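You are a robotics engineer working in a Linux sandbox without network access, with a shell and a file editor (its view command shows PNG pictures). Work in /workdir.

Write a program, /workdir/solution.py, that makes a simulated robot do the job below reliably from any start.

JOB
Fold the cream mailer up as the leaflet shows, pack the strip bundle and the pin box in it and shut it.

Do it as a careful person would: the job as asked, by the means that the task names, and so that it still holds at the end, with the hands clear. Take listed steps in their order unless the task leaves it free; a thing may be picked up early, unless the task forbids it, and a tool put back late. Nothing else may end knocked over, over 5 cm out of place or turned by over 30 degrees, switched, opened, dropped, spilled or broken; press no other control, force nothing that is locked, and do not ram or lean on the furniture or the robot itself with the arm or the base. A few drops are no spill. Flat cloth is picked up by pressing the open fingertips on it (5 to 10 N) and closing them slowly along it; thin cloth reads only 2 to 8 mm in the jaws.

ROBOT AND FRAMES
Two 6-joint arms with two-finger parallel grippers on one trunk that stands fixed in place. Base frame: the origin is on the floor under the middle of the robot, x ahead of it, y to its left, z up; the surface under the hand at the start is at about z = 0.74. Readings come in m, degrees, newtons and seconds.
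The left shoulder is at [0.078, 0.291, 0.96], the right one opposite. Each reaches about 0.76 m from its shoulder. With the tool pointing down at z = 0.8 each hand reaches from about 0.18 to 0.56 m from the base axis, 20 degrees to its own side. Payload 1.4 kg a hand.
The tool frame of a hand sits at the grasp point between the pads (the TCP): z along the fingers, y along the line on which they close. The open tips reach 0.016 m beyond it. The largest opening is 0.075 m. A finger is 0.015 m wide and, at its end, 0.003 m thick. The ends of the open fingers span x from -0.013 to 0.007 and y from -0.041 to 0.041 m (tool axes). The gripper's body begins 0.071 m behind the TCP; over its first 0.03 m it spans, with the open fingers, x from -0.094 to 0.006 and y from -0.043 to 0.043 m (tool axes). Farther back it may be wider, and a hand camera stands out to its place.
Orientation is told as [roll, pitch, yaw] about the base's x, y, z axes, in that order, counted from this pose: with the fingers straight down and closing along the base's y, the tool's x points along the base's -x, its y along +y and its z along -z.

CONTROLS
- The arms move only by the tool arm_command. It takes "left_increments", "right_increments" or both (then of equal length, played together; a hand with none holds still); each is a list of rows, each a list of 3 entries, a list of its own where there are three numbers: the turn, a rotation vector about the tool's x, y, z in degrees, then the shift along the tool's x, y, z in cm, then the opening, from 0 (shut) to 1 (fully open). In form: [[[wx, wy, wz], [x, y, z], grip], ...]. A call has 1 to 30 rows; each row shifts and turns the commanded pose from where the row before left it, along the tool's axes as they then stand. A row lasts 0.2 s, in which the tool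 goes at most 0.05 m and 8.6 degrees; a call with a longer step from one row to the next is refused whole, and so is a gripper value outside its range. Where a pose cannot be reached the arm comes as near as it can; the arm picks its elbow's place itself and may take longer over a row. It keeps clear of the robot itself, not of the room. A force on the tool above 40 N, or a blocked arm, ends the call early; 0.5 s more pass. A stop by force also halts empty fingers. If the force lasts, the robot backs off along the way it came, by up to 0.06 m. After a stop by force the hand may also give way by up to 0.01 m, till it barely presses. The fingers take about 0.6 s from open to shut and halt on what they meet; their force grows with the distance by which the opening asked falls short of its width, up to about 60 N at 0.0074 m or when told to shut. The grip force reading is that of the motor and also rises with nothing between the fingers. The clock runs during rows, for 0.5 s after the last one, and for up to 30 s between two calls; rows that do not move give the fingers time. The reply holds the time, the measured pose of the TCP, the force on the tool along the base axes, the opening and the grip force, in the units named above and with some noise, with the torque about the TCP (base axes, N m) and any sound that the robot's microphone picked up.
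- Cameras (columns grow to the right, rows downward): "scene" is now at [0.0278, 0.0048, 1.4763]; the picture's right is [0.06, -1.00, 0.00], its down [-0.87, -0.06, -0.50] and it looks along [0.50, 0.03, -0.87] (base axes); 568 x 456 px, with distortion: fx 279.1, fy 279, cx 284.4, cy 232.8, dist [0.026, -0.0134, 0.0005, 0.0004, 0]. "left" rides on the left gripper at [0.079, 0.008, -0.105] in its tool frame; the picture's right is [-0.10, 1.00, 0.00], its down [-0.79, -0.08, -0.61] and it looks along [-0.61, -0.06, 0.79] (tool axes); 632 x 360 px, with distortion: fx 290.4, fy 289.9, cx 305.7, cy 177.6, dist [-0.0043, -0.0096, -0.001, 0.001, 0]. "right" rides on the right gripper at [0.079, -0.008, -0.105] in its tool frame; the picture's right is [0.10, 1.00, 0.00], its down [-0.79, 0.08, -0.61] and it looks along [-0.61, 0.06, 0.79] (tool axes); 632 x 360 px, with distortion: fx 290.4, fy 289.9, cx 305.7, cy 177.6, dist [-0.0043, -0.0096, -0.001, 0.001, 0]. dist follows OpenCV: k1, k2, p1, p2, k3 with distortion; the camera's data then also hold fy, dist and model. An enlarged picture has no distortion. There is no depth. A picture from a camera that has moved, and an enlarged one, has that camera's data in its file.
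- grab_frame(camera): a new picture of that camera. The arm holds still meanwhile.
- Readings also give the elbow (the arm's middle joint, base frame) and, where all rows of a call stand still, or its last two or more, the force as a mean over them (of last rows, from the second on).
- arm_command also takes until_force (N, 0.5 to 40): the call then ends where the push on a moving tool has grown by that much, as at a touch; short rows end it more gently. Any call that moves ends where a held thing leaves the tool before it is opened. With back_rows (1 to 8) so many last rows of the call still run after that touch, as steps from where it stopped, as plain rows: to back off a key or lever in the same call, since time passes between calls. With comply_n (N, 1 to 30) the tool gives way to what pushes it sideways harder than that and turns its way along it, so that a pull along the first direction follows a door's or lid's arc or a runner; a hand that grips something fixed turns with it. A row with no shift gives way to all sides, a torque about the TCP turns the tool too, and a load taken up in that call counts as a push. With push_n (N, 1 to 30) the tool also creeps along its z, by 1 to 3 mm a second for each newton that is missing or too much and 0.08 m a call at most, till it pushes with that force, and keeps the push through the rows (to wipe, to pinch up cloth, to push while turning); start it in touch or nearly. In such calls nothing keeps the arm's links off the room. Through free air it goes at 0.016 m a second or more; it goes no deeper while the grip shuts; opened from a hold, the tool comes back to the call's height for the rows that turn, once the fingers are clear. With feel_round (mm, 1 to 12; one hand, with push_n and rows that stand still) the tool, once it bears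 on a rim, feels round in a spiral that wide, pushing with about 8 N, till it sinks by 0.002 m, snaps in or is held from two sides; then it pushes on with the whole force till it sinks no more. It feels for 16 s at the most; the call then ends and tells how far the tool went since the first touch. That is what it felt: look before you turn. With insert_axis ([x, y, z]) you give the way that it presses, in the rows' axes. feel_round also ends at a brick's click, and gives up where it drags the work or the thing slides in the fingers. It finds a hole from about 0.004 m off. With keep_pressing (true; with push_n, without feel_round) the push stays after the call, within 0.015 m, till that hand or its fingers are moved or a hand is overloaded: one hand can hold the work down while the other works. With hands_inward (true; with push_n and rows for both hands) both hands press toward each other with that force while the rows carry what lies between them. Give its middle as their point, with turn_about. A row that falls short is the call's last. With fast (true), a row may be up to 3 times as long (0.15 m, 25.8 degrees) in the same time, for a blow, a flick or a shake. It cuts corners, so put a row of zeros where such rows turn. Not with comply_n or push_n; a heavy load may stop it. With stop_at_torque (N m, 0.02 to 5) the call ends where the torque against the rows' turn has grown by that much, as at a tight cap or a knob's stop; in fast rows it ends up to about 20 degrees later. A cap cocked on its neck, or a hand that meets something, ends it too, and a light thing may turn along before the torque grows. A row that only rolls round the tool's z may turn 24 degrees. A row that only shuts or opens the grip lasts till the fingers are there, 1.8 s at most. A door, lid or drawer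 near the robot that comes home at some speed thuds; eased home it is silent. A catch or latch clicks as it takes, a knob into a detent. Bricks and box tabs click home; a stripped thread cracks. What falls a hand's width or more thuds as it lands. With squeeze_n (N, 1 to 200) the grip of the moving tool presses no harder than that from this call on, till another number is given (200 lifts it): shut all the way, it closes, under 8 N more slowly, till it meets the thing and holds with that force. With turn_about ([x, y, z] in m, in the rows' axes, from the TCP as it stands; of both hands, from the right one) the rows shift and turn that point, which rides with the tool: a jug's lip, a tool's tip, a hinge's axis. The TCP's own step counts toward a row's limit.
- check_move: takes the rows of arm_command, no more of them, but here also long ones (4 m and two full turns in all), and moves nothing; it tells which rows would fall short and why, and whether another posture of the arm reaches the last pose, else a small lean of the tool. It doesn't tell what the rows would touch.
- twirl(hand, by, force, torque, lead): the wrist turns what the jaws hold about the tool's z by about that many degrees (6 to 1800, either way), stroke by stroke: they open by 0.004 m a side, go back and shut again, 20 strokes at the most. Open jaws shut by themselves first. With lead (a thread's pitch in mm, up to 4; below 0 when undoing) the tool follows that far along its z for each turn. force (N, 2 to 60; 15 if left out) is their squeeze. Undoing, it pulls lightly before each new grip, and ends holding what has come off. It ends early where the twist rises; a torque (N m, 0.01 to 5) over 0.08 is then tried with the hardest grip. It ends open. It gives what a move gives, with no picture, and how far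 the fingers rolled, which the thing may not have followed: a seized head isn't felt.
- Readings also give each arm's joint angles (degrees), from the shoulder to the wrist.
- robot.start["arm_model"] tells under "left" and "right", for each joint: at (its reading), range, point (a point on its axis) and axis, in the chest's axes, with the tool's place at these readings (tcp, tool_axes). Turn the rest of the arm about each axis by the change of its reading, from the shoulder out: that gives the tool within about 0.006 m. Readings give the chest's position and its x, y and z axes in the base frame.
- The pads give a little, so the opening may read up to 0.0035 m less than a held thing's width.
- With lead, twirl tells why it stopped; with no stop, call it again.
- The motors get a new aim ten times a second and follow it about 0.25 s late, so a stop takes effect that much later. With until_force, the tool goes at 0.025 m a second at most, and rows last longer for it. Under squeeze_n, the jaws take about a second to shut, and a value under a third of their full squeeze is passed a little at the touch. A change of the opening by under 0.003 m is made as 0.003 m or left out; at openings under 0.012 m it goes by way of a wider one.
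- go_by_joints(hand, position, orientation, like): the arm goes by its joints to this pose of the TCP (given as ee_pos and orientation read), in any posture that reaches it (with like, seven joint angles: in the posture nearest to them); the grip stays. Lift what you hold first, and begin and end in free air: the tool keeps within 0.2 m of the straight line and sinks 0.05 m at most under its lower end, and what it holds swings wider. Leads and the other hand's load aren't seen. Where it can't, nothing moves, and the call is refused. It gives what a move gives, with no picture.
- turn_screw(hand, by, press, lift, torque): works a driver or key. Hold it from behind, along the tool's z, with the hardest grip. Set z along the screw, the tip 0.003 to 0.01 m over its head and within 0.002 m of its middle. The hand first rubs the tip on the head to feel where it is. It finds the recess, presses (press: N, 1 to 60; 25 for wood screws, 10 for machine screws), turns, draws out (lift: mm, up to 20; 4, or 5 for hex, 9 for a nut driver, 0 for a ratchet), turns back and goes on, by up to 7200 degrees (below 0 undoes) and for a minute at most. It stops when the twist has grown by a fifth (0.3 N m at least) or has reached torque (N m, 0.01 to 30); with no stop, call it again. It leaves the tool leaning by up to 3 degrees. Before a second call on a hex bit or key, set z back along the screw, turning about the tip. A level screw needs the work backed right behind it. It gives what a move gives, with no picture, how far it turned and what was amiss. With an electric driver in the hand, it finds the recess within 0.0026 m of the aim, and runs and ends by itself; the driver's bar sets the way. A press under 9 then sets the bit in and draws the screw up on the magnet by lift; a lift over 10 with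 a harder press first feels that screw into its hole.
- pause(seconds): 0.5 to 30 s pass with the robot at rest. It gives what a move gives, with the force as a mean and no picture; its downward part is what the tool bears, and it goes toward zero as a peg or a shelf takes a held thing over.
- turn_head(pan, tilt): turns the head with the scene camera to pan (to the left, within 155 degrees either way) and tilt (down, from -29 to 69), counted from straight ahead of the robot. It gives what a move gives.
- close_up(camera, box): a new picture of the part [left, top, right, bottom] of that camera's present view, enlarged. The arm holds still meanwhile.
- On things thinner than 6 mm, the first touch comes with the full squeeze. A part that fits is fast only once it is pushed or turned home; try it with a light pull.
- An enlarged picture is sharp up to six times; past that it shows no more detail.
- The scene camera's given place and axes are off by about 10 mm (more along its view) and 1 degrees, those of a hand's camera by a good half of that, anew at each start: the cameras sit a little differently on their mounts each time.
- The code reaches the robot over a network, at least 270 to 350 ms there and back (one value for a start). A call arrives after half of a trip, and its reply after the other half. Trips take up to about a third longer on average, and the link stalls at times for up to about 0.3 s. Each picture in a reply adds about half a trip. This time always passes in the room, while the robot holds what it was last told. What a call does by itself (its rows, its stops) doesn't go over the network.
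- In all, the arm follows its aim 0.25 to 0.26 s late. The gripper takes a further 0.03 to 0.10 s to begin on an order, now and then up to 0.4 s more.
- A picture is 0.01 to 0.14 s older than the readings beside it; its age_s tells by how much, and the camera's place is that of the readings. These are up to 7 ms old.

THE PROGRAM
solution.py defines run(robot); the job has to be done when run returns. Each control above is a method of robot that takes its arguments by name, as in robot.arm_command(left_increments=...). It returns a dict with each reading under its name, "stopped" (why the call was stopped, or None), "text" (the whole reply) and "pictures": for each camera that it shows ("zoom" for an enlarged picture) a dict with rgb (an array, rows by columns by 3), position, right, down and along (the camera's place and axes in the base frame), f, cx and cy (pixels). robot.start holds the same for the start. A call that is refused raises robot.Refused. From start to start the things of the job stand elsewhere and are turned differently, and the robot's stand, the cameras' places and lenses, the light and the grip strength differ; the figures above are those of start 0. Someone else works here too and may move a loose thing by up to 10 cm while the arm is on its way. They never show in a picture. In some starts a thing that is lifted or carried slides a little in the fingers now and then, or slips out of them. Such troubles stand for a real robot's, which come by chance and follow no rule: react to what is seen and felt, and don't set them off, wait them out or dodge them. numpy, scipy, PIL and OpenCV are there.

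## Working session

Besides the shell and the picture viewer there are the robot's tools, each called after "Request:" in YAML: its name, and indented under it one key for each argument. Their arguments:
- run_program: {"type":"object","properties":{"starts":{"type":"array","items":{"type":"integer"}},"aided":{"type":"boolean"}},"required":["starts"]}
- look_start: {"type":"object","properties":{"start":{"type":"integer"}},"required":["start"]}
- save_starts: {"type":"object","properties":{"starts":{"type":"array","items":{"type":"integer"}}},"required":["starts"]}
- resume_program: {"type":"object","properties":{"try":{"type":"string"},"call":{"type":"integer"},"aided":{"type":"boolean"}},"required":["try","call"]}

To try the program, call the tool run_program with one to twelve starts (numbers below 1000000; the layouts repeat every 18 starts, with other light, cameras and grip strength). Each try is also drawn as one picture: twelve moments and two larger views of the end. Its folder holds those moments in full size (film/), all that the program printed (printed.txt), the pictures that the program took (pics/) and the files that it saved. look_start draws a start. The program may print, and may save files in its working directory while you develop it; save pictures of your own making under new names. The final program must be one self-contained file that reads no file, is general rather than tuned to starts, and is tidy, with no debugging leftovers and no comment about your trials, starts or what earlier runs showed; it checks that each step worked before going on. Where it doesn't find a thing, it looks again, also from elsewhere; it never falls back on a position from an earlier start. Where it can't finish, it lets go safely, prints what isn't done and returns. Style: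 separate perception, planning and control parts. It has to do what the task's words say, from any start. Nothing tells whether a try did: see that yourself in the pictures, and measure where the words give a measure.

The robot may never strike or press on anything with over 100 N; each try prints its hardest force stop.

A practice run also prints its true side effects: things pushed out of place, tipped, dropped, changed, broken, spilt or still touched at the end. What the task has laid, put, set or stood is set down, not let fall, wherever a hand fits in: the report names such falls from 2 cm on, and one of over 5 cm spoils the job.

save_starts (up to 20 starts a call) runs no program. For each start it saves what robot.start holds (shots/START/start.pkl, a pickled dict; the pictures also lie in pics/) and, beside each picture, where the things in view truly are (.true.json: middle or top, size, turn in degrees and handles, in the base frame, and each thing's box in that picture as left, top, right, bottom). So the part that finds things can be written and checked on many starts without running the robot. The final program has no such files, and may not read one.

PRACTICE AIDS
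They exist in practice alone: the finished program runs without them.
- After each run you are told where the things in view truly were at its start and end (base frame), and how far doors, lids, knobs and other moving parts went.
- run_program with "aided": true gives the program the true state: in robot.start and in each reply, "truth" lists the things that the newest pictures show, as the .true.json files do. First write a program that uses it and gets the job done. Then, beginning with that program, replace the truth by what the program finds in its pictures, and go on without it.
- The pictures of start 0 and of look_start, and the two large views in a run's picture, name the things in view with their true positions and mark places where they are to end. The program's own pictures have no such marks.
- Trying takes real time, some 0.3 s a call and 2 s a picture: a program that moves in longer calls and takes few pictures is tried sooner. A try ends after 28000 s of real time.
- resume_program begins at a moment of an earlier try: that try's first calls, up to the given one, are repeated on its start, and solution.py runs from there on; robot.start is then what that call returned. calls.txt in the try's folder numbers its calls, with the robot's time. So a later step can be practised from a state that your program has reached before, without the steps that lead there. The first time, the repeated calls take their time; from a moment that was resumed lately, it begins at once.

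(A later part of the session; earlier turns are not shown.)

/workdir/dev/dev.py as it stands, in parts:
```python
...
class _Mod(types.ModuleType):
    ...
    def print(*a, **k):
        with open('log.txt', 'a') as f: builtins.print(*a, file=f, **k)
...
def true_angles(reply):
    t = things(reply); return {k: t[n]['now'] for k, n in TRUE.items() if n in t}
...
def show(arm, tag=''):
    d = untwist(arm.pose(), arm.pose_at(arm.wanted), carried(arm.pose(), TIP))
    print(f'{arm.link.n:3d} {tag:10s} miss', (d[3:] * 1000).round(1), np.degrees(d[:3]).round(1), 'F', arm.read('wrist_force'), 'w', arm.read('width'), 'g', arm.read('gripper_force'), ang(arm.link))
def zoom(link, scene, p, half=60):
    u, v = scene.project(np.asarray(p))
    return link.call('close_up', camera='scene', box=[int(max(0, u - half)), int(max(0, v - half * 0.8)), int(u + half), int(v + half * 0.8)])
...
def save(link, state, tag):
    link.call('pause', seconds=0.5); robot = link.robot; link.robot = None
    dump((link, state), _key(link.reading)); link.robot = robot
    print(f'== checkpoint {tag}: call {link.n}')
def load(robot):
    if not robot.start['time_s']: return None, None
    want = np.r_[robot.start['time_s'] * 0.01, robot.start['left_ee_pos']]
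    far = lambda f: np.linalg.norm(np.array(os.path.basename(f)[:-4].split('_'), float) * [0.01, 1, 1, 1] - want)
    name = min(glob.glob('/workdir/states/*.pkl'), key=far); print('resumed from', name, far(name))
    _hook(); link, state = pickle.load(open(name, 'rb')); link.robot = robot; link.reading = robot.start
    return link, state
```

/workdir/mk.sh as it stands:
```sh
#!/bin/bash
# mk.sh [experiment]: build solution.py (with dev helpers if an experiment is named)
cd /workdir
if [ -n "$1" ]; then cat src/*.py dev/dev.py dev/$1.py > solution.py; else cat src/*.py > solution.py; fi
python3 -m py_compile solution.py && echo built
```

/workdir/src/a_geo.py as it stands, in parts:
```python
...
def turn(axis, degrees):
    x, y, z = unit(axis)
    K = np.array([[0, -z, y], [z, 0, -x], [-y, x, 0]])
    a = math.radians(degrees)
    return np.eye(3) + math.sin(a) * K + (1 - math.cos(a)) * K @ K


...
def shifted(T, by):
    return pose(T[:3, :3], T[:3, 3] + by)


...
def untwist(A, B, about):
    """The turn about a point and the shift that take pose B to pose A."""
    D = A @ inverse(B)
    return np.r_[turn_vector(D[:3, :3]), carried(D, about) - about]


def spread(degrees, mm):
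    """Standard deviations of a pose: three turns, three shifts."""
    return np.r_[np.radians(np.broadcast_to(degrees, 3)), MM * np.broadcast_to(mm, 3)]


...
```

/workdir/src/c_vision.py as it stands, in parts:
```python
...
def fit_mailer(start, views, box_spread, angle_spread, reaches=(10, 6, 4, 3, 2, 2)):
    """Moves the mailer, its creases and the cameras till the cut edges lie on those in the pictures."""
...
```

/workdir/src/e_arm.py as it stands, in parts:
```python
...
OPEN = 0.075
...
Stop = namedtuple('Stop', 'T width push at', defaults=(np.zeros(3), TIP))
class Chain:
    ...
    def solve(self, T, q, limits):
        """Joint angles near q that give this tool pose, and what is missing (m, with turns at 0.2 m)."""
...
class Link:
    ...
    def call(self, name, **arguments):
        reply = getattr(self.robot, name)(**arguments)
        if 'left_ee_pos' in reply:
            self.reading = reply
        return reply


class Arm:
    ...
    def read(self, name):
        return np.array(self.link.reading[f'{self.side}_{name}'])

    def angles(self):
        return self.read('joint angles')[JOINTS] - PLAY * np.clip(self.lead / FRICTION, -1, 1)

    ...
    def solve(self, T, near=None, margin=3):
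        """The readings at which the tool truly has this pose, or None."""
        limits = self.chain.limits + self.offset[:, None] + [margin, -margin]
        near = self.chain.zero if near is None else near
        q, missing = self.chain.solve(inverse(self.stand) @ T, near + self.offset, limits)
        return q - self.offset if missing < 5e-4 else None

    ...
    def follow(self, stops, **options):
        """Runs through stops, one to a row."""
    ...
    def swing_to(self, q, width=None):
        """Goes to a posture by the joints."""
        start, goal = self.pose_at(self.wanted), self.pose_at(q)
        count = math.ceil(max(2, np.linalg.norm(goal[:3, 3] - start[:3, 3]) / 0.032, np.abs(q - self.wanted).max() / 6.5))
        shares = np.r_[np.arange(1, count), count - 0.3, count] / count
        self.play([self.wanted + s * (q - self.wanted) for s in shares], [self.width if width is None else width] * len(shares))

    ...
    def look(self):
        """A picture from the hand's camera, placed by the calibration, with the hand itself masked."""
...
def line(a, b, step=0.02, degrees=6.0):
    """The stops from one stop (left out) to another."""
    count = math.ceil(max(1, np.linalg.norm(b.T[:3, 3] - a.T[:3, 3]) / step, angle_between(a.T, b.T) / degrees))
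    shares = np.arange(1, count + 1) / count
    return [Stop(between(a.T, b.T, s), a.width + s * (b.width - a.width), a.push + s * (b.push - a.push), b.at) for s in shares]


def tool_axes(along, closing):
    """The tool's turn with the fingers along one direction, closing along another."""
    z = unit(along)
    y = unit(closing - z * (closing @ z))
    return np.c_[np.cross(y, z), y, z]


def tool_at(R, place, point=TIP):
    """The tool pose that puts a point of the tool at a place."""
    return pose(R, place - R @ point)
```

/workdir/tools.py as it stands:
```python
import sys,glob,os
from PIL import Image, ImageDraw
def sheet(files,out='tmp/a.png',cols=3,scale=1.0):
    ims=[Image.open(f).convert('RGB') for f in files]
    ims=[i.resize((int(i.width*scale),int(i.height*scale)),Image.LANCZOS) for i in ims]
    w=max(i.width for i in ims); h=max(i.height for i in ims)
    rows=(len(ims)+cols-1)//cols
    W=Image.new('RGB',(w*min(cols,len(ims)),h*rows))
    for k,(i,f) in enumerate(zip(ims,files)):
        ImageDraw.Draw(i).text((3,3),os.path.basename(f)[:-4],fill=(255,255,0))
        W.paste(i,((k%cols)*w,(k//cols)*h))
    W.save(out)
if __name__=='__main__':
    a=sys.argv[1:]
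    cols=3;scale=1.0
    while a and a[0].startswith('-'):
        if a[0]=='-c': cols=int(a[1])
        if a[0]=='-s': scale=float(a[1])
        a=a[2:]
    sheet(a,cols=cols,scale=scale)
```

Request:
resume_program:
  try: "015_start12"
  call: 15
  aided: true

```text
start 12: the program ran to its end; ended at 114 s after 35 calls; force stops 0; side effects: none; picture: runs/017_start12/film.png
truly, at the start (base frame, m): cream mailer middle [0.396, 0.21, 0.741], turned 9.0 degrees; strip bundle middle [0.318, -0.092, 0.756], turned 101.0 degrees; cream mailer inside top [0.396, 0.214, 0.743], turned 9.0 degrees; pin box middle [0.406, -0.074, 0.756], turned 94.0 degrees; cream mailer left back ear middle [0.27, 0.276, 0.741], turned to 0.0 degrees (shut 90.0, open 0.0); cream mailer left outer wall middle [0.275, 0.191, 0.741], turned to -0.0 degrees (shut 90.0, open 0.0); cream mailer back wall middle [0.383, 0.295, 0.741], turned to -0.0 degrees (shut 90.0, open 0.0); cream mailer left wall top middle [0.242, 0.186, 0.741], turned to 0.0 degrees (shut 90.0, open 0.0); cream mailer left lid wing middle [0.267, 0.363, 0.741], turned to 0.0 degrees (shut 90.0, open 0.0); cream mailer left inner wall middle [0.21, 0.181, 0.741], turned to 0.0 degrees (shut 90.0, open 0.0); cream mailer lid middle [0.37, 0.378, 0.741], turned to -0.0 degrees (shut 90.0, open 0.0); cream mailer left front ear middle [0.296, 0.108, 0.741], turned to -0.0 degrees (shut 90.0, open 0.0); cream mailer front wall middle [0.41, 0.125, 0.741], turned to 0.0 degrees (shut 90.0, open 0.0); cream mailer right back ear middle [0.496, 0.311, 0.741], turned to 0.0 degrees (shut 90.0, open 0.0); cream mailer tuck flap middle [0.357, 0.458, 0.741], turned to -0.0 degrees (shut 90.0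, open 0.0); cream mailer right lid wing middle [0.472, 0.395, 0.741], turned to 0.0 degrees (shut 90.0, open 0.0)
truly, at the end (base frame, m): cream mailer middle [0.397, 0.206, 0.742], turned 9.0 degrees; strip bundle middle [0.318, -0.092, 0.756], turned 101.0 degrees; cream mailer inside top [0.396, 0.21, 0.743], turned 9.0 degrees; pin box middle [0.406, -0.074, 0.756], turned 94.0 degrees; cream mailer front wall middle [0.41, 0.122, 0.744], turned to 5.1 degrees (shut 90.0, open 0.0); cream mailer left front ear middle [0.297, 0.104, 0.744], turned to 0.0 degrees (shut 90.0, open 0.0); cream mailer left outer wall middle [0.275, 0.187, 0.742], turned to 0.1 degrees (shut 90.0, open 0.0); cream mailer left wall top middle [0.243, 0.181, 0.742], turned to -0.0 degrees (shut 90.0, open 0.0); cream mailer back wall middle [0.383, 0.291, 0.742], turned to -0.0 degrees (shut 90.0, open 0.0); cream mailer left back ear middle [0.27, 0.272, 0.742], turned to 0.0 degrees (shut 90.0, open 0.0); cream mailer left inner wall middle [0.211, 0.176, 0.742], turned to -0.0 degrees (shut 90.0, open 0.0); cream mailer right front ear middle [0.524, 0.141, 0.744], turned to 0.0 degrees (shut 90.0, open 0.0); cream mailer right outer wall middle [0.518, 0.226, 0.742], turned to 0.0 degrees (shut 90.0, open 0.0); cream mailer right wall top middle [0.551, 0.231, 0.742], turned to -0.0 degrees (shut 90.0, open 0.0); cream mailer right back ear middle [0.497, 0.308, 0.742], turned to 0.1 degrees (shut 90.0, open 0.0); cream mailer lid middle [0.37, 0.375, 0.742], turned to 0.0 degrees (shut 90.0, open 0.0)
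truly, parts that move: cream mailer left back ear turns from 90 (shut) to 0 (open) degrees: 0 at the start, 0 to 0 on the way, 0 at the end; cream mailer left outer wall turns from 90 (shut) to 0 (open) degrees: -0 at the start, -0 to 0.1 on the way, 0.1 at the end; cream mailer back wall turns from 90 (shut) to 0 (open) degrees: -0 at the start, -0 to -0 on the way, -0 at the end; cream mailer left wall top turns from 90 (shut) to 0 (open) degrees: 0 at the start, 0 to 0 on the way, -0 at the end; cream mailer left lid wing turns from 90 (shut) to 0 (open) degrees: 0 at the start, 0 to 0 on the way, 0 at the end; cream mailer left inner wall turns from 90 (shut) to 0 (open) degrees: 0 at the start, 0 to 0 on the way, -0 at the end; cream mailer lid turns from 90 (shut) to 0 (open) degrees: -0 at the start, -0 to -0 on the way, 0 at the end; cream mailer left front ear turns from 90 (shut) to 0 (open) degrees: -0 at the start, -0 to -0 on the way, 0 at the end
```

```bash
cd /workdir && d=$(ls -d runs/* | tail -1); cat $d/log.txt; tail -3 $d/calls.txt
```

```text
resumed from /workdir/states/28.0_0.3314_0.2324_0.8277.pkl 9.999999999998899e-05
--- squeeze 8 press 14 rate 0
   look [(74, 74)] [-0.06  0.03  0.3  -1.43 -1.15 -0.52] {}
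 18 press      miss [-1.3 -0.2  0.3] [-0.3  0.2  0.1] F [-1.   3.7 15.6] w 0.0696 g 0.0  | [0.396, 0.21, 0.741] 9.0 t0
 19 pinch      miss [-0.2 -3.3  0.5] [-0.7  0.1 -0. ] F [ 1.1 -0.8 12.3] w 0.0598 g 6.4  | [0.397, 0.209, 0.742] 9.0 t0
 20 turn 5     miss [-0.2 -3.2  0.4] [-0.2 -0.  -0. ] F [ 2.5 -4.2 11.7] w 0.0598 g 5.9 front=5 | [0.397, 0.209, 0.741] 9.0 t0
4.7
4.7 0.0598 5.4
4.7 0.0598 5.5
4.7 0.0598 4.9
4.7 0.0598 5.6
4.7 0.0598 4.7
 26 away       miss [-2.8 -4.5  0.2] [-1.2  1.2  0. ] F [-0.2 -1.1 -2. ] w 0.0745 g 0.0  | [0.396, 0.209, 0.742] 9.0 t0
--- squeeze 15 press 22 rate 0
   look [(72, 72)] [-0.02 -0.01 -0.    0.52 -0.77  0.07] {}
 29 press      miss [-0.9 -0.8 -1.5] [-0.9  0.4  0.4] F [ 1.8  1.6 23.6] w 0.0683 g 0.2  | [0.396, 0.209, 0.741] 9.0 t0
 30 pinch      miss [-0.1 -2.3 -0.6] [-0.9  0.1  0.3] F [ 1.6 -2.  21. ] w 0.0633 g 9.6  | [0.397, 0.207, 0.741] 9.0 t0
 31 turn 5     miss [-0.5 -2.  -1. ] [-0.1 -0.4  0.3] F [ 1.  -2.8 19. ] w 0.063 g 13.4 front=5 | [0.397, 0.207, 0.741] 9.0 t0
5.2
5.2 0.063 14.2
5.2 0.063 13.9
5.2 0.063 13.6
5.2 0.0626 13.3
5.3 0.0626 13.6
 37 away       miss [-2.2 -3.2  0.5] [-0.9  0.7 -0.1] F [ 0.  -0.5 -3.1] w 0.0749 g 0.1  | [0.396, 0.208, 0.742] 9.0 t0
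--- squeeze 8 press 14 rate 7
   look [(72, 72)] [-0.04 -0.02 -0.01 -0.17 -2.05  0.23] {}
 40 press      miss [-1.2 -0.7  0. ] [-0.1  0.1  0.1] F [-0.7  3.2 16.5] w 0.0683 g 0.1  | [0.396, 0.208, 0.742] 9.0 t0
 41 pinch      miss [-0.3 -3.   0.1] [-0.5 -0.   0.1] F [ 2.4 -1.1 13.2] w 0.0592 g 11.1  | [0.397, 0.206, 0.742] 9.0 t0
 42 turn 42    miss [-1.3  2.  -6.4] [ 1.1 -0.6 -0. ] F [ 0.6 -1.2 13. ] w 0.049 g 0.1 front=5 | [0.397, 0.206, 0.742] 9.0 t0
5.1 0.049 0.1
5.1 0.049 0.1
 45 away       miss [-3.7 -1.7  1.6] [-1.   0.6 -0.3] F [ 1.  -0.2 -3.3] w 0.0749 g 0.1 front=5 | [0.397, 0.206, 0.742] 9.0 t0
2 5.1
5 5.1
20 5.1
== checkpoint front1: call 50
48 111.9 s pause
49 112.3 s grab_frame
50 113.8 s pause
```

```bash
cd /workdir && cat > dev/e7.py <<'EOF'
exec(open('/workdir/dev/cal0.py').read())
def relook(arm,m,free={},sd=(1,3)):
    v=arm.look(); r=fit_mailer(m,[v],spread((.2,.2,sd[0]),(sd[1],sd[1],1)),free); print('   look',r.support,untwist(r.T,m.T,m.T[:3,3])/spread(1,1),{k:round(r.angles[k],1) for k in free}); return r
def run(robot):
    link,S=load(robot)
    arm,m,scene=S
    for sq,F,top in ((8,14,40),(16,22,40),(16,22,60),(16,22,60)):
        print('--- squeeze',sq,'press',F)
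        m.angles['front']=a0=true_angles(link.truth)['front']
        for k in range(2):
            ex,ey,_=m.T[:3,:3].T
            u,o=-ex,-ey; C=m.at(-35,-56.5,1.5); L=.0585; d=.005
            w=L+d+.007; t0=max(-3,a0-8)
            R=tool_axes(-Z,o)
            if R[0,0]>0: R=R@turn(Z,180)
            sA=-np.sign(R[:,1]@o)
            def stop(t,w,F,dz=0,cw=None,A=C-o*d):
                at=np.array([0,sA*(w/2+.001),.016]); return Stop(tool_at(turn(u,t)@R,A+Z*dz-o*.001,at),w if cw is None else cw,-Z*F,at)
            a=stop(t0,w,0,.03)
            if k==0: arm.swing_to(arm.solve(a.T,arm.wanted),w); m=relook(arm,m,{'front':2})
        b=stop(t0,w,0,0)
        arm.follow(line(a,b,.006)+[b._replace(push=-Z*F*k/4) for k in(1,2,3,4)]); show(arm,'press')
        arm.follow([stop(t0,w-.002,F,0,cw=w-.015),stop(t0,w-.006,F,0,cw=w-.015),stop(t0,w-.006,F,0,cw=w-.015)],squeeze_n=sq); show(arm,'pinch')
        w=w-.006
        for th in np.arange(t0+4,top,4):
            arm.follow([stop(th,w,F,0,cw=w-.015)]); show(arm,f'turn {th:.0f}')
            if arm.read('gripper_force')<1.5: break
        arm.look()
        a=stop(th,w,F,0,cw=OPEN); b=a._replace(T=shifted(a.T,Z*.002),push=Z*0); c=b._replace(T=shifted(b.T,-b.T[:3,2]*.04))
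        arm.follow([a,a,b]+line(b,c)); show(arm,'away')
    arm.look(); save(link,(arm,m,scene),'front1')
EOF
./mk.sh e7
```

```text
built
```

Request:
resume_program:
  try: "015_start12"
  call: 15
  aided: true

```text
start 12: the program ran to its end; ended at 109 s after 61 calls; force stops 0; side effects: none; picture: runs/018_start12/film.png
truly, at the start (base frame, m): cream mailer middle [0.396, 0.21, 0.741], turned 9.0 degrees; strip bundle middle [0.318, -0.092, 0.756], turned 101.0 degrees; cream mailer inside top [0.396, 0.214, 0.743], turned 9.0 degrees; pin box middle [0.406, -0.074, 0.756], turned 94.0 degrees; cream mailer left back ear middle [0.27, 0.276, 0.741], turned to 0.0 degrees (shut 90.0, open 0.0); cream mailer left outer wall middle [0.275, 0.191, 0.741], turned to -0.0 degrees (shut 90.0, open 0.0); cream mailer back wall middle [0.383, 0.295, 0.741], turned to -0.0 degrees (shut 90.0, open 0.0); cream mailer left wall top middle [0.242, 0.186, 0.741], turned to 0.0 degrees (shut 90.0, open 0.0); cream mailer left lid wing middle [0.267, 0.363, 0.741], turned to 0.0 degrees (shut 90.0, open 0.0); cream mailer left inner wall middle [0.21, 0.181, 0.741], turned to 0.0 degrees (shut 90.0, open 0.0); cream mailer lid middle [0.37, 0.378, 0.741], turned to -0.0 degrees (shut 90.0, open 0.0); cream mailer left front ear middle [0.296, 0.108, 0.741], turned to -0.0 degrees (shut 90.0, open 0.0); cream mailer front wall middle [0.41, 0.125, 0.741], turned to 0.0 degrees (shut 90.0, open 0.0); cream mailer right back ear middle [0.496, 0.311, 0.741], turned to 0.0 degrees (shut 90.0, open 0.0); cream mailer tuck flap middle [0.357, 0.458, 0.741], turned to -0.0 degrees (shut 90.0, open 0.0); cream mailer right lid wing middle [0.472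, 0.395, 0.741], turned to 0.0 degrees (shut 90.0, open 0.0)
truly, at the end (base frame, m): cream mailer middle [0.394, 0.213, 0.742], turned 9.0 degrees; strip bundle middle [0.318, -0.092, 0.756], turned 101.0 degrees; cream mailer inside top [0.394, 0.216, 0.743], turned 9.0 degrees; pin box middle [0.406, -0.074, 0.756], turned 94.0 degrees; cream mailer front wall middle [0.407, 0.132, 0.757], turned to 32.5 degrees (shut 90.0, open 0.0); cream mailer left front ear middle [0.293, 0.116, 0.757], turned to 0.0 degrees (shut 90.0, open 0.0); cream mailer left outer wall middle [0.273, 0.194, 0.742], turned to 0.6 degrees (shut 90.0, open 0.0); cream mailer back wall middle [0.382, 0.298, 0.742], turned to -0.1 degrees (shut 90.0, open 0.0); cream mailer left wall top middle [0.24, 0.189, 0.742], turned to -0.0 degrees (shut 90.0, open 0.0); cream mailer left back ear middle [0.268, 0.279, 0.742], turned to 0.0 degrees (shut 90.0, open 0.0); cream mailer right front ear middle [0.52, 0.15, 0.757], turned to 0.0 degrees (shut 90.0, open 0.0); cream mailer left inner wall middle [0.208, 0.184, 0.742], turned to -0.0 degrees (shut 90.0, open 0.0); cream mailer right outer wall middle [0.516, 0.231, 0.742], turned to 0.1 degrees (shut 90.0, open 0.0); cream mailer right back ear middle [0.495, 0.313, 0.742], turned to 0.0 degrees (shut 90.0, open 0.0); cream mailer right wall top middle [0.549, 0.236, 0.742], turned to -0.0 degrees (shut 90.0, open 0.0); cream mailer lid middle [0.369, 0.381, 0.742], turned to 0.0 degrees (shut 90.0, open 0.0)
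truly, parts that move: cream mailer left back ear turns from 90 (shut) to 0 (open) degrees: 0 at the start, 0 to 0 on the way, 0 at the end; cream mailer left outer wall turns from 90 (shut) to 0 (open) degrees: -0 at the start, -0 to 0.7 on the way, 0.6 at the end; cream mailer back wall turns from 90 (shut) to 0 (open) degrees: -0 at the start, -0.1 to -0 on the way, -0.1 at the end; cream mailer left wall top turns from 90 (shut) to 0 (open) degrees: 0 at the start, 0 to 0 on the way, -0 at the end; cream mailer left lid wing turns from 90 (shut) to 0 (open) degrees: 0 at the start, 0 to 0 on the way, 0 at the end; cream mailer left inner wall turns from 90 (shut) to 0 (open) degrees: 0 at the start, 0 to 0 on the way, -0 at the end; cream mailer lid turns from 90 (shut) to 0 (open) degrees: -0 at the start, -0 to -0 on the way, 0 at the end; cream mailer left front ear turns from 90 (shut) to 0 (open) degrees: -0 at the start, -0 to -0 on the way, 0 at the end
```

```bash
cd /workdir && d=$(ls -d runs/* | tail -1); cat $d/log.txt | cut -d'|' -f1; tail -1 $d/calls.txt
```

```text
resumed from /workdir/states/28.0_0.3314_0.2324_0.8277.pkl 9.999999999998899e-05
--- squeeze 8 press 14
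   look [(74, 74)] [-0.09  0.05  0.31 -1.52 -1.16 -0.7 ] {'front': -0.2}
 18 press      miss [-1.4 -0.6  0.5] [-0.   0.2  0.3] F [-1.1  3.5 15.6] w 0.0707 g 0.0  
 19 pinch      miss [ 0.1 -3.5  1. ] [-0.9  0.2  0.1] F [ 1.5 -2.3 13. ] w 0.0605 g 8.0  
 20 turn 1     miss [ 0.3 -3.5  0.9] [-0.8 -0.4  0.2] F [ 3.2 -4.8 12.4] w 0.0605 g 7.6 front=4 
 21 turn 5     miss [-0.2 -3.   0.6] [-0.4 -0.3  0.1] F [ 1.1 -2.6 11. ] w 0.0605 g 6.6 front=8 
 22 turn 9     miss [-0.1 -3.1  0.3] [-0.2 -0.1  0.1] F [ 4.8 -3.5 13.7] w 0.0605 g 6.2 front=12 
 23 turn 13    miss [-0.6  1.7 -1.4] [-0.3 -0.  -0.1] F [ 1.8 -2.2 12.7] w 0.049 g 0.0  
 25 away       miss [-2.3 -2.9  1.2] [-0.9  0.5 -0.2] F [-0.1 -1.3 -1.4] w 0.0749 g 0.0  
--- squeeze 16 press 22
   look [(77, 77)] [ 0.01 -0.01 -0.02  0.71 -2.43  0.16] {'front': 0.1}
 28 press      miss [-1.3 -1.1 -1.6] [-0.9  0.4  0.3] F [-0.7  3.1 23.7] w 0.0703 g 0.0  
 29 pinch      miss [-0.3 -2.3 -0.9] [-0.9 -0.1  0.1] F [ 1.5 -0.9 21.2] w 0.0637 g 13.6  
 30 turn 1     miss [-0.4 -1.9 -0.8] [-0.3 -0.3  0.1] F [ 4.  -3.3 18.5] w 0.0633 g 13.3 front=4 
 31 turn 5     miss [-0.4 -1.1 -1.1] [-0.1 -0.3  0.1] F [ 4.  -2.5 18.4] w 0.0633 g 12.2 front=8 
 32 turn 9     miss [-0.7 -0.4 -1.5] [ 0.5 -0.3  0.1] F [ 1.7 -3.5 18.3] w 0.063 g 13.9 front=12 
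 33 turn 13    miss [-0.8 -0.2 -1.9] [ 0.4 -0.3  0.1] F [ 2.1 -2.6 21.2] w 0.063 g 13.1 front=17 
 34 turn 17    miss [-0.2 -3.2 -2.3] [-0.6 -0.6 -0.1] F [-0.7 -3.5 15.9] w 0.0556 g 14.5 front=20 
 35 turn 21    miss [-0.5 -3.2 -2.6] [ 0.2 -0.5 -0.1] F [ 2.  -4.1 17.1] w 0.0556 g 13.8 front=24 
 36 turn 25    miss [-0.2 -3.1 -2.8] [-0.  -0.5 -0.4] F [ 2.6 -3.  16.6] w 0.0553 g 15.3 front=28 
 37 turn 29    miss [-0.7 -2.8 -3.4] [ 0.3 -0.4 -0.2] F [ 1.7 -5.  17.4] w 0.0553 g 14.3 front=32 
 38 turn 33    miss [-0.7 -2.3 -3.7] [ 0.5 -0.6 -0.1] F [ 3.  -4.6 17.1] w 0.0553 g 14.5 front=36 
 39 turn 37    miss [-0.3 -2.  -5.2] [ 0.8 -0.4 -0.2] F [ 1.7 -3.8 19.6] w 0.0549 g 13.1 front=39 
 41 away       miss [-2.1 -2.8  2.8] [-1.7  0.2 -0.2] F [ 0.5 -0.9 -3.8] w 0.0749 g 0.0 front=15 
--- squeeze 16 press 22
   look [(60, 65)] [-0.03 -0.02 -0.05  0.03  0.1  -0.11] {'front': 14.9}
 44 press      miss [-1.6  1.2 -2.2] [ 0.5 -0.   0.1] F [ 1.9  0.  24.9] w 0.0717 g 0.1 front=15 
 45 pinch      miss [-1.1  1.9 -2. ] [ 1.1 -0.2 -0.1] F [ 1.3 -2.3 22.1] w 0.0633 g 14.5 front=15 
 46 turn 11    miss [-1.1 -0.9 -1.6] [-0.3 -0.4 -0.3] F [-0.3 -2.  18.7] w 0.0563 g 12.3 front=20 
 47 turn 15    miss [-0.2 -0.8 -2. ] [ 0.2 -0.4 -0.2] F [ 2.1 -2.7 19. ] w 0.0556 g 15.4 front=23 
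 48 turn 19    miss [-0.4 -0.6 -1.9] [ 0.2 -0.5 -0.2] F [ 2.9 -3.7 17.2] w 0.0553 g 15.1 front=27 
 49 turn 23    miss [-0.6 -0.1 -3.1] [ 0.5 -0.5 -0.1] F [ 1.6 -3.  18. ] w 0.0553 g 14.6 front=31 
 50 turn 27    miss [-0.6  0.4 -3.2] [ 0.7 -0.6 -0. ] F [ 3.1 -2.1 19.1] w 0.0549 g 13.6 front=35 
 51 turn 31    miss [-1.1  0.8 -3.9] [ 0.9 -0.3  0. ] F [ 2.  -4.5 15.5] w 0.0549 g 12.8 front=39 
 52 turn 35    miss [-0.6  0.6 -4.6] [ 1.6 -0.4  0.1] F [ 1.1 -4.6 18.1] w 0.0549 g 12.4 front=42 
 53 turn 39    miss [-2.9  0.7 -6.1] [ 1.2  0.  -0.2] F [ 1.7 -1.9 22.5] w 0.0546 g 14.1 front=47 
 54 turn 43    miss [-1.4  0.6 -6.1] [ 1.5 -0.1 -0.2] F [ 1.9 -2.5 19.4] w 0.0546 g 14.4 front=50 
 55 turn 47    miss [-1.4  0.9 -6.8] [ 1.6 -0.1 -0.1] F [ 1.  -3.2 21.1] w 0.0546 g 13.5 front=55 
 56 turn 51    miss [-0.8  0.9 -7. ] [ 1.7 -0.3  0.1] F [ 2.2 -3.  20.4] w 0.0546 g 12.7 front=59 
 57 turn 55    miss [-0.3  1.4 -7.4] [ 2.1 -0.2 -0. ] F [ 0.9 -3.  21.1] w 0.0546 g 12.7 front=62 
 58 turn 59    miss [-0.7  1.4 -8.2] [ 1.9 -0.2  0.2] F [ 2.7 -2.3 21.9] w 0.0542 g 12.5 front=66 
 60 away       miss [-0.9 -1.2  2.6] [-0.8  0.1 -0.1] F [-0.6 -1.2 -2.6] w 0.0749 g 0.1 front=32 
--- squeeze 16 press 22
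   look [(48, 55)] [ 0.06 -0.12 -0.23  0.59  1.05  1.25] {'front': 32.6}
 63 press      miss [-2.7  3.1 -4.1] [ 0.9  0.3 -0.1] F [ 2.  -0.7 22.1] w 0.0711 g 0.1 front=32 
 64 pinch      miss [-1.9  2.3 -4.6] [ 0.8 -0.1 -0.3] F [ 1.3 -1.3  9.5] w 0.057 g 0.0 front=32 
 65 turn 28    miss [-1.2  2.5 -5. ] [ 1.2 -0.2 -0.2] F [ 3.2 -1.9 17.2] w 0.0549 g 14.3 front=34 
 66 turn 32    miss [-1.   2.6 -5.5] [ 1.5 -0.3 -0.1] F [ 2.  -2.8 17.6] w 0.0549 g 14.7 front=38 
 67 turn 36    miss [-1.5  2.9 -6.5] [ 1.5 -0.2 -0. ] F [-0.8 -2.3 19.8] w 0.0549 g 14.5 front=42 
 68 turn 40    miss [-1.4  3.  -6.7] [ 1.5 -0.3  0.1] F [ 0.8 -1.8 21. ] w 0.0546 g 15.0 front=46 
 69 turn 44    miss [-0.9  3.2 -7. ] [ 1.6 -0.1 -0.1] F [ 0.6 -2.6 20.9] w 0.0546 g 15.3 front=50 
 70 turn 48    miss [-1.4  3.2 -7.6] [ 1.7 -0.2  0.2] F [ 3.6 -0.4 19.9] w 0.0546 g 14.6 front=54 
 71 turn 52    miss [-1.3  3.1 -8.3] [ 2.  -0.3  0.2] F [ 1.8 -1.9 22. ] w 0.0546 g 15.6 front=58 
 72 turn 56    miss [-1.3  3.3 -8.8] [ 2.4 -0.1  0.2] F [ 1.5 -1.1 22.2] w 0.0546 g 15.0 front=62 
 74 away       miss [-1.2 -0.9  2. ] [-0.8  0.  -0.1] F [ 2.4  0.  -4.9] w 0.0749 g 0.0 front=32 
== checkpoint front1: call 76
76 108.4 s pause
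```

```bash
cd /workdir && cat > dev/e7.py <<'EOF'
exec(open('/workdir/dev/cal0.py').read())
def relook(arm,m,free={},sd=(1,3)):
    v=arm.look(); r=fit_mailer(m,[v],spread((.2,.2,sd[0]),(sd[1],sd[1],1)),free); print('   look',r.support,untwist(r.T,m.T,m.T[:3,3])/spread(1,1),{k:round(r.angles[k],1) for k in free}); return r
def run(robot):
    link,S=load(robot)
    arm,m,scene=S
    m.angles['front']=true_angles(link.truth)['front']; F=20
    for k in range(2):
        ex,ey,_=m.T[:3,:3].T
        u,o=-ex,-ey; C=m.at(-35,-56.5,1.5); L=.0585; d=.004
        R=tool_axes(-Z,o)
        if R[0,0]>0: R=R@turn(Z,180)
        sA=-np.sign(R[:,1]@o)
        def stop(t,w,F,dz=0,cw=None,A=C-o*d):
            at=np.array([0,sA*(w/2+.001),.016]); return Stop(tool_at(turn(u,t)@R,A+Z*dz-o*.001,at),w if cw is None else cw,-Z*F,at)
        a=stop(0,.07,0,.05)
        if k==0: arm.swing_to(arm.solve(a.T,arm.wanted),.07); m=relook(arm,m,{'front':2})
    b=stop(3,.07,0,0)
    arm.follow(line(a,b,.008)+[b._replace(push=-Z*F*k/4) for k in(1,2,3,4)]); show(arm,'press')
    w=.07
    for top in (30,20,35,50,60,66):
        while w>0.004:
            w1=max(0.002,w-.008)
            arm.follow([stop(3,(w+w1)/2,F,cw=max(0,w1-.002)),stop(3,w1,F,cw=max(0,w1-.004))],squeeze_n=16); show(arm,'close')
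            w=float(arm.read('width'))
            if w>w1-.002 and arm.read('gripper_force')>8: break
        w+=.002
        for th in list(np.arange(13,top,10))+[top]:
            arm.follow([stop(t,w,F,cw=max(0,w-.012)) for t in (th-5,th)]); show(arm,f'turn {th:.0f}')
        if top in(50,66): arm.look(); zoom(link,scene,C,50)
        w1=0.07 if w>.02 else 0.05
        arm.follow([stop(th+(3-th)*s,w+(w1-w)*s,F) for s in np.linspace(0,1,12)[1:]]); w=w1; show(arm,'back')
    a=stop(3,w,0,0); arm.follow([a]+line(a,stop(3,w,0,.08))); show(arm,'away')
    arm.look(); save(link,(arm,m,scene),'front1')
EOF
./mk.sh e7
```

```text
built
```

Request:
resume_program:
  try: "018_start12"
  call: 76
  aided: true

```text
start 12: the program ran to its end; ended at 220 s after 74 calls; force stops 0; side effects: none; picture: runs/019_start12/film.png
truly, at the start (base frame, m): cream mailer middle [0.396, 0.21, 0.741], turned 9.0 degrees; strip bundle middle [0.318, -0.092, 0.756], turned 101.0 degrees; cream mailer inside top [0.396, 0.214, 0.743], turned 9.0 degrees; pin box middle [0.406, -0.074, 0.756], turned 94.0 degrees; cream mailer left back ear middle [0.27, 0.276, 0.741], turned to 0.0 degrees (shut 90.0, open 0.0); cream mailer left outer wall middle [0.275, 0.191, 0.741], turned to -0.0 degrees (shut 90.0, open 0.0); cream mailer back wall middle [0.383, 0.295, 0.741], turned to -0.0 degrees (shut 90.0, open 0.0); cream mailer left wall top middle [0.242, 0.186, 0.741], turned to 0.0 degrees (shut 90.0, open 0.0); cream mailer left lid wing middle [0.267, 0.363, 0.741], turned to 0.0 degrees (shut 90.0, open 0.0); cream mailer left inner wall middle [0.21, 0.181, 0.741], turned to 0.0 degrees (shut 90.0, open 0.0); cream mailer lid middle [0.37, 0.378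, 0.741], turned to -0.0 degrees (shut 90.0, open 0.0); cream mailer left front ear middle [0.296, 0.108, 0.741], turned to -0.0 degrees (shut 90.0, open 0.0); cream mailer front wall middle [0.41, 0.125, 0.741], turned to 0.0 degrees (shut 90.0, open 0.0); cream mailer right back ear middle [0.496, 0.311, 0.741], turned to 0.0 degrees (shut 90.0, open 0.0); cream mailer tuck flap middle [0.357, 0.458, 0.741], turned to -0.0 degrees (shut 90.0, open 0.0); cream mailer right lid wing middle [0.472, 0.395, 0.741], turned to 0.0 degrees (shut 90.0, open 0.0)
truly, at the end (base frame, m): cream mailer middle [0.397, 0.213, 0.742], turned 9.0 degrees; strip bundle middle [0.318, -0.092, 0.756], turned 101.0 degrees; cream mailer inside top [0.396, 0.217, 0.743], turned 9.0 degrees; pin box middle [0.406, -0.074, 0.756], turned 94.0 degrees; cream mailer front wall middle [0.406, 0.15, 0.77], turned to 77.1 degrees (shut 90.0, open 0.0); cream mailer left front ear middle [0.293, 0.133, 0.769], turned to -0.1 degrees (shut 90.0, open 0.0); cream mailer left outer wall middle [0.275, 0.194, 0.742], turned to 0.1 degrees (shut 90.0, open 0.0); cream mailer right front ear middle [0.52, 0.168, 0.769], turned to -0.1 degrees (shut 90.0, open 0.0); cream mailer left wall top middle [0.243, 0.189, 0.742], turned to -0.0 degrees (shut 90.0, open 0.0); cream mailer back wall middle [0.383, 0.298, 0.742], turned to -0.0 degrees (shut 90.0, open 0.0); cream mailer left inner wall middle [0.211, 0.184, 0.742], turned to -0.0 degrees (shut 90.0, open 0.0); cream mailer right outer wall middle [0.518, 0.232, 0.742], turned to 0.1 degrees (shut 90.0, open 0.0); cream mailer left back ear middle [0.27, 0.279, 0.742], turned to 0.0 degrees (shut 90.0, open 0.0); cream mailer right wall top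 middle [0.551, 0.237, 0.742], turned to -0.1 degrees (shut 90.0, open 0.0); black order tray middle [0.362, -0.085, 0.745], turned 98.0 degrees; cream mailer right back ear middle [0.497, 0.314, 0.742], turned to 0.0 degrees (shut 90.0, open 0.0)
truly, parts that move: cream mailer left back ear turns from 90 (shut) to 0 (open) degrees: 0 at the start, 0 to 0 on the way, 0 at the end; cream mailer left outer wall turns from 90 (shut) to 0 (open) degrees: -0 at the start, -0 to 0.7 on the way, 0.1 at the end; cream mailer back wall turns from 90 (shut) to 0 (open) degrees: -0 at the start, -0.1 to 0.1 on the way, -0 at the end; cream mailer left wall top turns from 90 (shut) to 0 (open) degrees: 0 at the start, 0 to 0 on the way, -0 at the end; cream mailer left lid wing turns from 90 (shut) to 0 (open) degrees: 0 at the start, 0 to 0 on the way, 0 at the end; cream mailer left inner wall turns from 90 (shut) to 0 (open) degrees: 0 at the start, 0 to 0 on the way, -0 at the end; cream mailer lid turns from 90 (shut) to 0 (open) degrees: -0 at the start, -0 to -0 on the way, 0 at the end; cream mailer left front ear turns from 90 (shut) to 0 (open) degrees: -0 at the start, -0.1 to -0 on the way, -0.1 at the end
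```

```bash
cd /workdir && d=$(ls -d runs/* | tail -1); cat $d/log.txt | cut -d'|' -f1 | sed 's/miss \[[^]]*\] \[[^]]*\]//'; tail -1 $d/calls.txt; python3 tools.py -c 3 -s 0.8 $(ls $d/pics/*.png | tail -5)
```

```text
resumed from /workdir/states/108.4_0.3594_0.1797_0.8086.pkl 0.00028284271247460747
   look [(69, 77)] [-0.07  0.05 -0.08 -2.22  3.52 -0.91] {'front': 32.5}
 79 press       F [ 1.8 -1.2 21.4] w 0.0689 g 0.0 front=32 
 80 close       F [-2.3  0.8 18.4] w 0.0592 g 0.1 front=32 
 81 close       F [ 3.3 -3.5 14.9] w 0.049 g 2.5 front=43 
 82 close       F [ 2.5 -3.4 16.8] w 0.0374 g 2.9 front=58 
 83 close       F [ 5.  -2.  17.8] w 0.028 g 3.6 front=68 
 84 close       F [-0.3 -2.4 17. ] w 0.0178 g 2.2 front=78 
 85 close       F [ 2.  -2.1 16.5] w 0.0063 g 7.8 front=89 
 86 close       F [ 1.3 -3.2 16.9] w 0.0024 g 16.9 front=92 
 87 turn 13     F [ 4.5 -3.7 15.3] w 0.0024 g 16.5 front=101 
 88 turn 23     F [ 4.2 -4.7 16. ] w 0.0028 g 17.4 front=109 
 89 turn 30     F [-0.7 -6.  23.3] w 0.0028 g 18.0 front=114 
 90 back        F [ 0.8  0.3 21.3] w 0.05 g 0.1 front=60 
 91 close       F [ 1.3 -3.1 18.9] w 0.0406 g 0.0 front=60 
 92 close       F [ 1.9 -3.3 17.3] w 0.0311 g 0.0 front=62 
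 93 close       F [ 2.9 -4.4 18.1] w 0.0189 g 0.0 front=74 
 94 close       F [ 0.4 -3.7 16.3] w 0.0105 g 0.1 front=83 
 95 close       F [ 1.9 -3.2 16.2] w 0.0024 g 16.7 front=93 
 96 turn 13     F [ 4.  -3.8 16.9] w 0.0024 g 16.9 front=102 
 97 turn 20     F [ 1.8 -3.7 14.2] w 0.0024 g 17.2 front=108 
 98 back        F [-3.4  1.7 19.7] w 0.0493 g 0.0 front=60 
 99 close       F [-1.2 -2.3 17.4] w 0.0399 g 0.1 front=60 
100 close       F [ 2.1 -3.2 17.6] w 0.0276 g 0.2 front=65 
101 close       F [ 0.8 -2.  15.9] w 0.0154 g 0.1 front=78 
102 close       F [-0.9 -2.2 16. ] w 0.0021 g 50.8 front=93 
103 turn 13     F [ 2.1 -2.6 16.8] w 0.0024 g 16.5 front=102 
104 turn 23     F [ 2.7 -4.5 17.6] w 0.0028 g 17.3 front=109 
105 turn 33     F [ 1.4 -6.3 21.2] w 0.0032 g 19.3 front=117 
106 turn 35     F [ 2.3 -6.1 21.1] w 0.0032 g 19.2 front=119 
107 back        F [-2.3  1.9 18.7] w 0.0497 g 0.1 front=66 
108 close       F [ 0.7 -1.8 19.1] w 0.0403 g 0.0 front=66 
109 close       F [ 1.6 -3.9 16.4] w 0.029 g 0.0 front=66 
110 close       F [-2.  -2.1 15.9] w 0.0164 g 0.1 front=77 
111 close       F [ 1.6 -2.  15.7] w 0.0049 g 0.1 front=89 
112 close       F [ 2.5 -3.5 17.7] w 0.0024 g 17.0 front=94 
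113 turn 13     F [ 2.6 -4.3 14.3] w 0.0024 g 17.0 front=102 
114 turn 23     F [ 3.6 -4.6 13.9] w 0.0028 g 17.3 front=110 
115 turn 33     F [ 2.5 -5.5 22.8] w 0.0028 g 18.7 front=117 
116 turn 43     F [ 1.7 -7.5 23.7] w 0.0042 g 18.5 front=124 
117 turn 50     F [ 0.8 -5.7 27.7] w 0.0066 g 18.3 front=128 
120 back        F [-3.8  1.7 17.8] w 0.0504 g 0.0 front=73 
121 close       F [ 2.2 -2.6 17.8] w 0.0392 g 0.0 front=73 
122 close       F [ 2.5 -2.3 16.7] w 0.0294 g 0.0 front=73 
123 close       F [ 1.7 -1.9 17. ] w 0.0168 g 0.0 front=77 
124 close       F [ 2.8 -3.9 15.4] w 0.0056 g 0.0 front=88 
125 close       F [ 1.6 -2.9 15.6] w 0.0024 g 16.2 front=94 
126 turn 13     F [ 2.7 -3.3 14. ] w 0.0024 g 16.5 front=102 
127 turn 23     F [ 4.1 -5.2 15.5] w 0.0028 g 16.3 front=110 
128 turn 33     F [ 3.3 -5.8 20.2] w 0.0028 g 18.3 front=118 
129 turn 43     F [ 1.2 -7.5 24.1] w 0.0038 g 18.6 front=124 
130 turn 53     F [-0.6 -9.2 25.6] w 0.0115 g 18.5 front=127 
131 turn 60     F [-2.9 -3.4 27.7] w 0.0164 g 17.9 front=130 
132 back        F [-3.2  1.9 20.4] w 0.05 g 0.1 front=75 
133 close       F [ 2.9 -3.6 17.4] w 0.0378 g 0.0 front=75 
134 close       F [ 1.2 -3.6 16. ] w 0.028 g 0.1 front=75 
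135 close       F [ 1.  -3.5 16.7] w 0.0185 g 0.1 front=76 
136 close       F [ 2.4 -5.8 15.9] w 0.0098 g 0.1 front=85 
137 close       F [ 1.3 -2.8 18. ] w 0.0024 g 21.6 front=94 
138 turn 13     F [ 3.1 -3.9 15.3] w 0.0024 g 21.4 front=103 
139 turn 23     F [ 3.2 -4.6 15. ] w 0.0024 g 20.6 front=111 
140 turn 33     F [-0.5 -6.3 20.5] w 0.0028 g 21.5 front=118 
141 turn 43     F [ 2.  -7.7 24.8] w 0.0038 g 19.6 front=125 
142 turn 53     F [ 1.3 -5.5 27.7] w 0.0101 g 20.5 front=128 
143 turn 63     F [-3.4 -1.1 31.5] w 0.0178 g 19.3 front=131 
144 turn 66     F [-1.8 -4.1 29.4] w 0.0199 g 19.1 front=132 
147 back        F [-3.4  2.6 20.3] w 0.0504 g 0.1 front=77 
148 away        F [ 2.1 -1.1 -2.9] w 0.0504 g 0.0 front=77 
== checkpoint front1: call 150
150 219.5 s pause
```

```bash
cd /workdir && python3 - <<'EOF'
s=open('dev/e7.py').read()
s=s[:s.index("    w=.07\n")]+"""    w=.07
    def A(): return true_angles(link.truth)['front']
    for top,hold,sq in ((3,0,16),(3,0,16),(3,5,16),(3,25,16),(3,0,50),(20,0,16),(20,0,16),(20,0,16),(20,10,16),(20,30,16),(36,0,25),(36,10,25),(50,0,50),(50,10,50)):
        arm.follow([stop(3,x,F,cw=max(0,x-.003)) for x in np.linspace(w,.003,9)[1:]]+[stop(t,.003,F,cw=0) for t in np.r_[np.arange(3,top,6),top]],squeeze_n=sq)
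        a1=A()
        if hold: link.call('pause',seconds=hold)
        a2=A(); info=(arm.read('width'),arm.read('gripper_force'),arm.read('wrist_force'))
        w=.06; arm.follow([stop(top+(3-top)*s,.003+(w-.003)*s,F) for s in np.linspace(0,1,10)[1:]]); print(top,hold,sq,'at',a1,a2,'rest',A(),*info)
    link.call('pause',seconds=30); print(A())
    a=stop(3,w,0,0); arm.follow([a]+line(a,stop(3,w,0,.08))); show(arm,'away')
    arm.look(); save(link,(arm,m,scene),'front1')
"""
open('dev/e7.py','w').write(s)
EOF
./mk.sh e7
```

```text
built
```

Request:
resume_program:
  try: "018_start12"
  call: 76
  aided: true

```text
start 12: the program ran to its end; ended at 329 s after 41 calls; force stops 0; side effects: none; picture: runs/020_start12/film.png
truly, at the start (base frame, m): cream mailer middle [0.396, 0.21, 0.741], turned 9.0 degrees; strip bundle middle [0.318, -0.092, 0.756], turned 101.0 degrees; cream mailer inside top [0.396, 0.214, 0.743], turned 9.0 degrees; pin box middle [0.406, -0.074, 0.756], turned 94.0 degrees; cream mailer left back ear middle [0.27, 0.276, 0.741], turned to 0.0 degrees (shut 90.0, open 0.0); cream mailer left outer wall middle [0.275, 0.191, 0.741], turned to -0.0 degrees (shut 90.0, open 0.0); cream mailer back wall middle [0.383, 0.295, 0.741], turned to -0.0 degrees (shut 90.0, open 0.0); cream mailer left wall top middle [0.242, 0.186, 0.741], turned to 0.0 degrees (shut 90.0, open 0.0); cream mailer left lid wing middle [0.267, 0.363, 0.741], turned to 0.0 degrees (shut 90.0, open 0.0); cream mailer left inner wall middle [0.21, 0.181, 0.741], turned to 0.0 degrees (shut 90.0, open 0.0); cream mailer lid middle [0.37, 0.378, 0.741], turned to -0.0 degrees (shut 90.0, open 0.0); cream mailer left front ear middle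 [0.296, 0.108, 0.741], turned to -0.0 degrees (shut 90.0, open 0.0); cream mailer front wall middle [0.41, 0.125, 0.741], turned to 0.0 degrees (shut 90.0, open 0.0); cream mailer right back ear middle [0.496, 0.311, 0.741], turned to 0.0 degrees (shut 90.0, open 0.0); cream mailer tuck flap middle [0.357, 0.458, 0.741], turned to -0.0 degrees (shut 90.0, open 0.0); cream mailer right lid wing middle [0.472, 0.395, 0.741], turned to 0.0 degrees (shut 90.0, open 0.0)
truly, at the end (base frame, m): cream mailer middle [0.4, 0.215, 0.742], turned 9.0 degrees; strip bundle middle [0.318, -0.092, 0.756], turned 101.0 degrees; cream mailer inside top [0.399, 0.219, 0.743], turned 9.0 degrees; pin box middle [0.406, -0.074, 0.756], turned 94.0 degrees; cream mailer front wall middle [0.409, 0.153, 0.77], turned to 76.8 degrees (shut 90.0, open 0.0); cream mailer left front ear middle [0.296, 0.135, 0.769], turned to -0.8 degrees (shut 90.0, open 0.0); cream mailer left outer wall middle [0.278, 0.197, 0.742], turned to 0.5 degrees (shut 90.0, open 0.0); cream mailer left wall top middle [0.246, 0.192, 0.742], turned to -0.1 degrees (shut 90.0, open 0.0); cream mailer right front ear middle [0.523, 0.17, 0.769], turned to -0.1 degrees (shut 90.0, open 0.0); cream mailer left inner wall middle [0.214, 0.187, 0.742], turned to -0.2 degrees (shut 90.0, open 0.0); cream mailer back wall middle [0.387, 0.3, 0.742], turned to -0.0 degrees (shut 90.0, open 0.0); cream mailer left back ear middle [0.274, 0.282, 0.742], turned to 0.3 degrees (shut 90.0, open 0.0); cream mailer right outer wall middle [0.522, 0.234, 0.742], turned to 0.3 degrees (shut 90.0, open 0.0); cream mailer right wall top middle [0.554, 0.239, 0.742], turned to -0.2 degrees (shut 90.0, open 0.0); black order tray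 middle [0.362, -0.085, 0.745], turned 98.0 degrees; cream mailer right back ear middle [0.501, 0.316, 0.742], turned to 0.1 degrees (shut 90.0, open 0.0)
truly, parts that move: cream mailer left back ear turns from 90 (shut) to 0 (open) degrees: 0 at the start, 0 to 0.3 on the way, 0.3 at the end; cream mailer left outer wall turns from 90 (shut) to 0 (open) degrees: -0 at the start, -0 to 0.9 on the way, 0.5 at the end; cream mailer back wall turns from 90 (shut) to 0 (open) degrees: -0 at the start, -0.1 to 1.8 on the way, -0 at the end; cream mailer left wall top turns from 90 (shut) to 0 (open) degrees: 0 at the start, -0.1 to 0 on the way, -0.1 at the end; cream mailer left lid wing turns from 90 (shut) to 0 (open) degrees: 0 at the start, 0 to 0 on the way, 0 at the end; cream mailer left inner wall turns from 90 (shut) to 0 (open) degrees: 0 at the start, -0.2 to 0 on the way, -0.2 at the end; cream mailer lid turns from 90 (shut) to 0 (open) degrees: -0 at the start, -0.1 to -0 on the way, -0.1 at the end; cream mailer left front ear turns from 90 (shut) to 0 (open) degrees: -0 at the start, -0.8 to -0 on the way, -0.8 at the end
```

```bash
cd /workdir && d=$(ls -d runs/* | tail -1); cat $d/log.txt | cut -d'|' -f1 | sed 's/miss \[[^]]*\] \[[^]]*\]//'; tail -1 $d/calls.txt
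```

```text
resumed from /workdir/states/108.4_0.3594_0.1797_0.8086.pkl 0.00028284271247460747
   look [(68, 77)] [-0.07  0.05 -0.07 -2.23  3.48 -0.89] {'front': 32.6}
 79 press       F [ 2.  -1.1 21.1] w 0.0689 g 0.0 front=32 
3 0 16 at 63.9 63.9 rest 34.9 0.035 1.6 [ 0.9 -5.5 13. ]
3 0 16 at 70.9 70.9 rest 37.9 0.0273 1.2 [ 2.1 -6.1 15.3]
3 5 16 at 70.9 92.5 rest 51.1 0.0024 23.1 [-0.4 -0.9 16.6]
3 25 16 at 73.4 92.2 rest 52.6 0.0024 17.1 [ 0.8 -2.3 17. ]
3 0 50 at 92.1 92.1 rest 52.6 0.0021 50.8 [ 2.  -2.  16.8]
20 0 16 at 98.2 98.2 rest 55.0 0.0119 0.1 [ 0.  -2.5 16.7]
20 0 16 at 95.5 95.5 rest 55.3 0.015 0.1 [ 0.1 -3.3 16.8]
20 0 16 at 99.9 99.9 rest 56.2 0.0101 0.0 [ 3.6 -1.9 17.1]
20 10 16 at 99.8 108.3 rest 63.1 0.0024 16.5 [ 0.2 -1.7 17.1]
20 30 16 at 100.7 108.4 rest 63.3 0.0024 16.9 [-0.2 -1.9 17.3]
36 0 25 at 120.6 120.6 rest 66.4 0.0024 27.3 [ 0.7 -3.  23.9]
36 10 25 at 120.1 120.9 rest 71.2 0.0024 27.7 [ 2.4 -3.2 22.5]
50 0 50 at 128.0 128.0 rest 72.7 0.0028 51.0 [-1.4 -9.5 33.4]
50 10 50 at 127.0 130.2 rest 76.8 0.0028 42.1 [ 0.5 -6.4 31. ]
76.8
115 away        F [-2.2  0.8 -3. ] w 0.0602 g 0.1 front=77 ear_f-=-1 
== checkpoint front1: call 117
117 328.7 s pause
```

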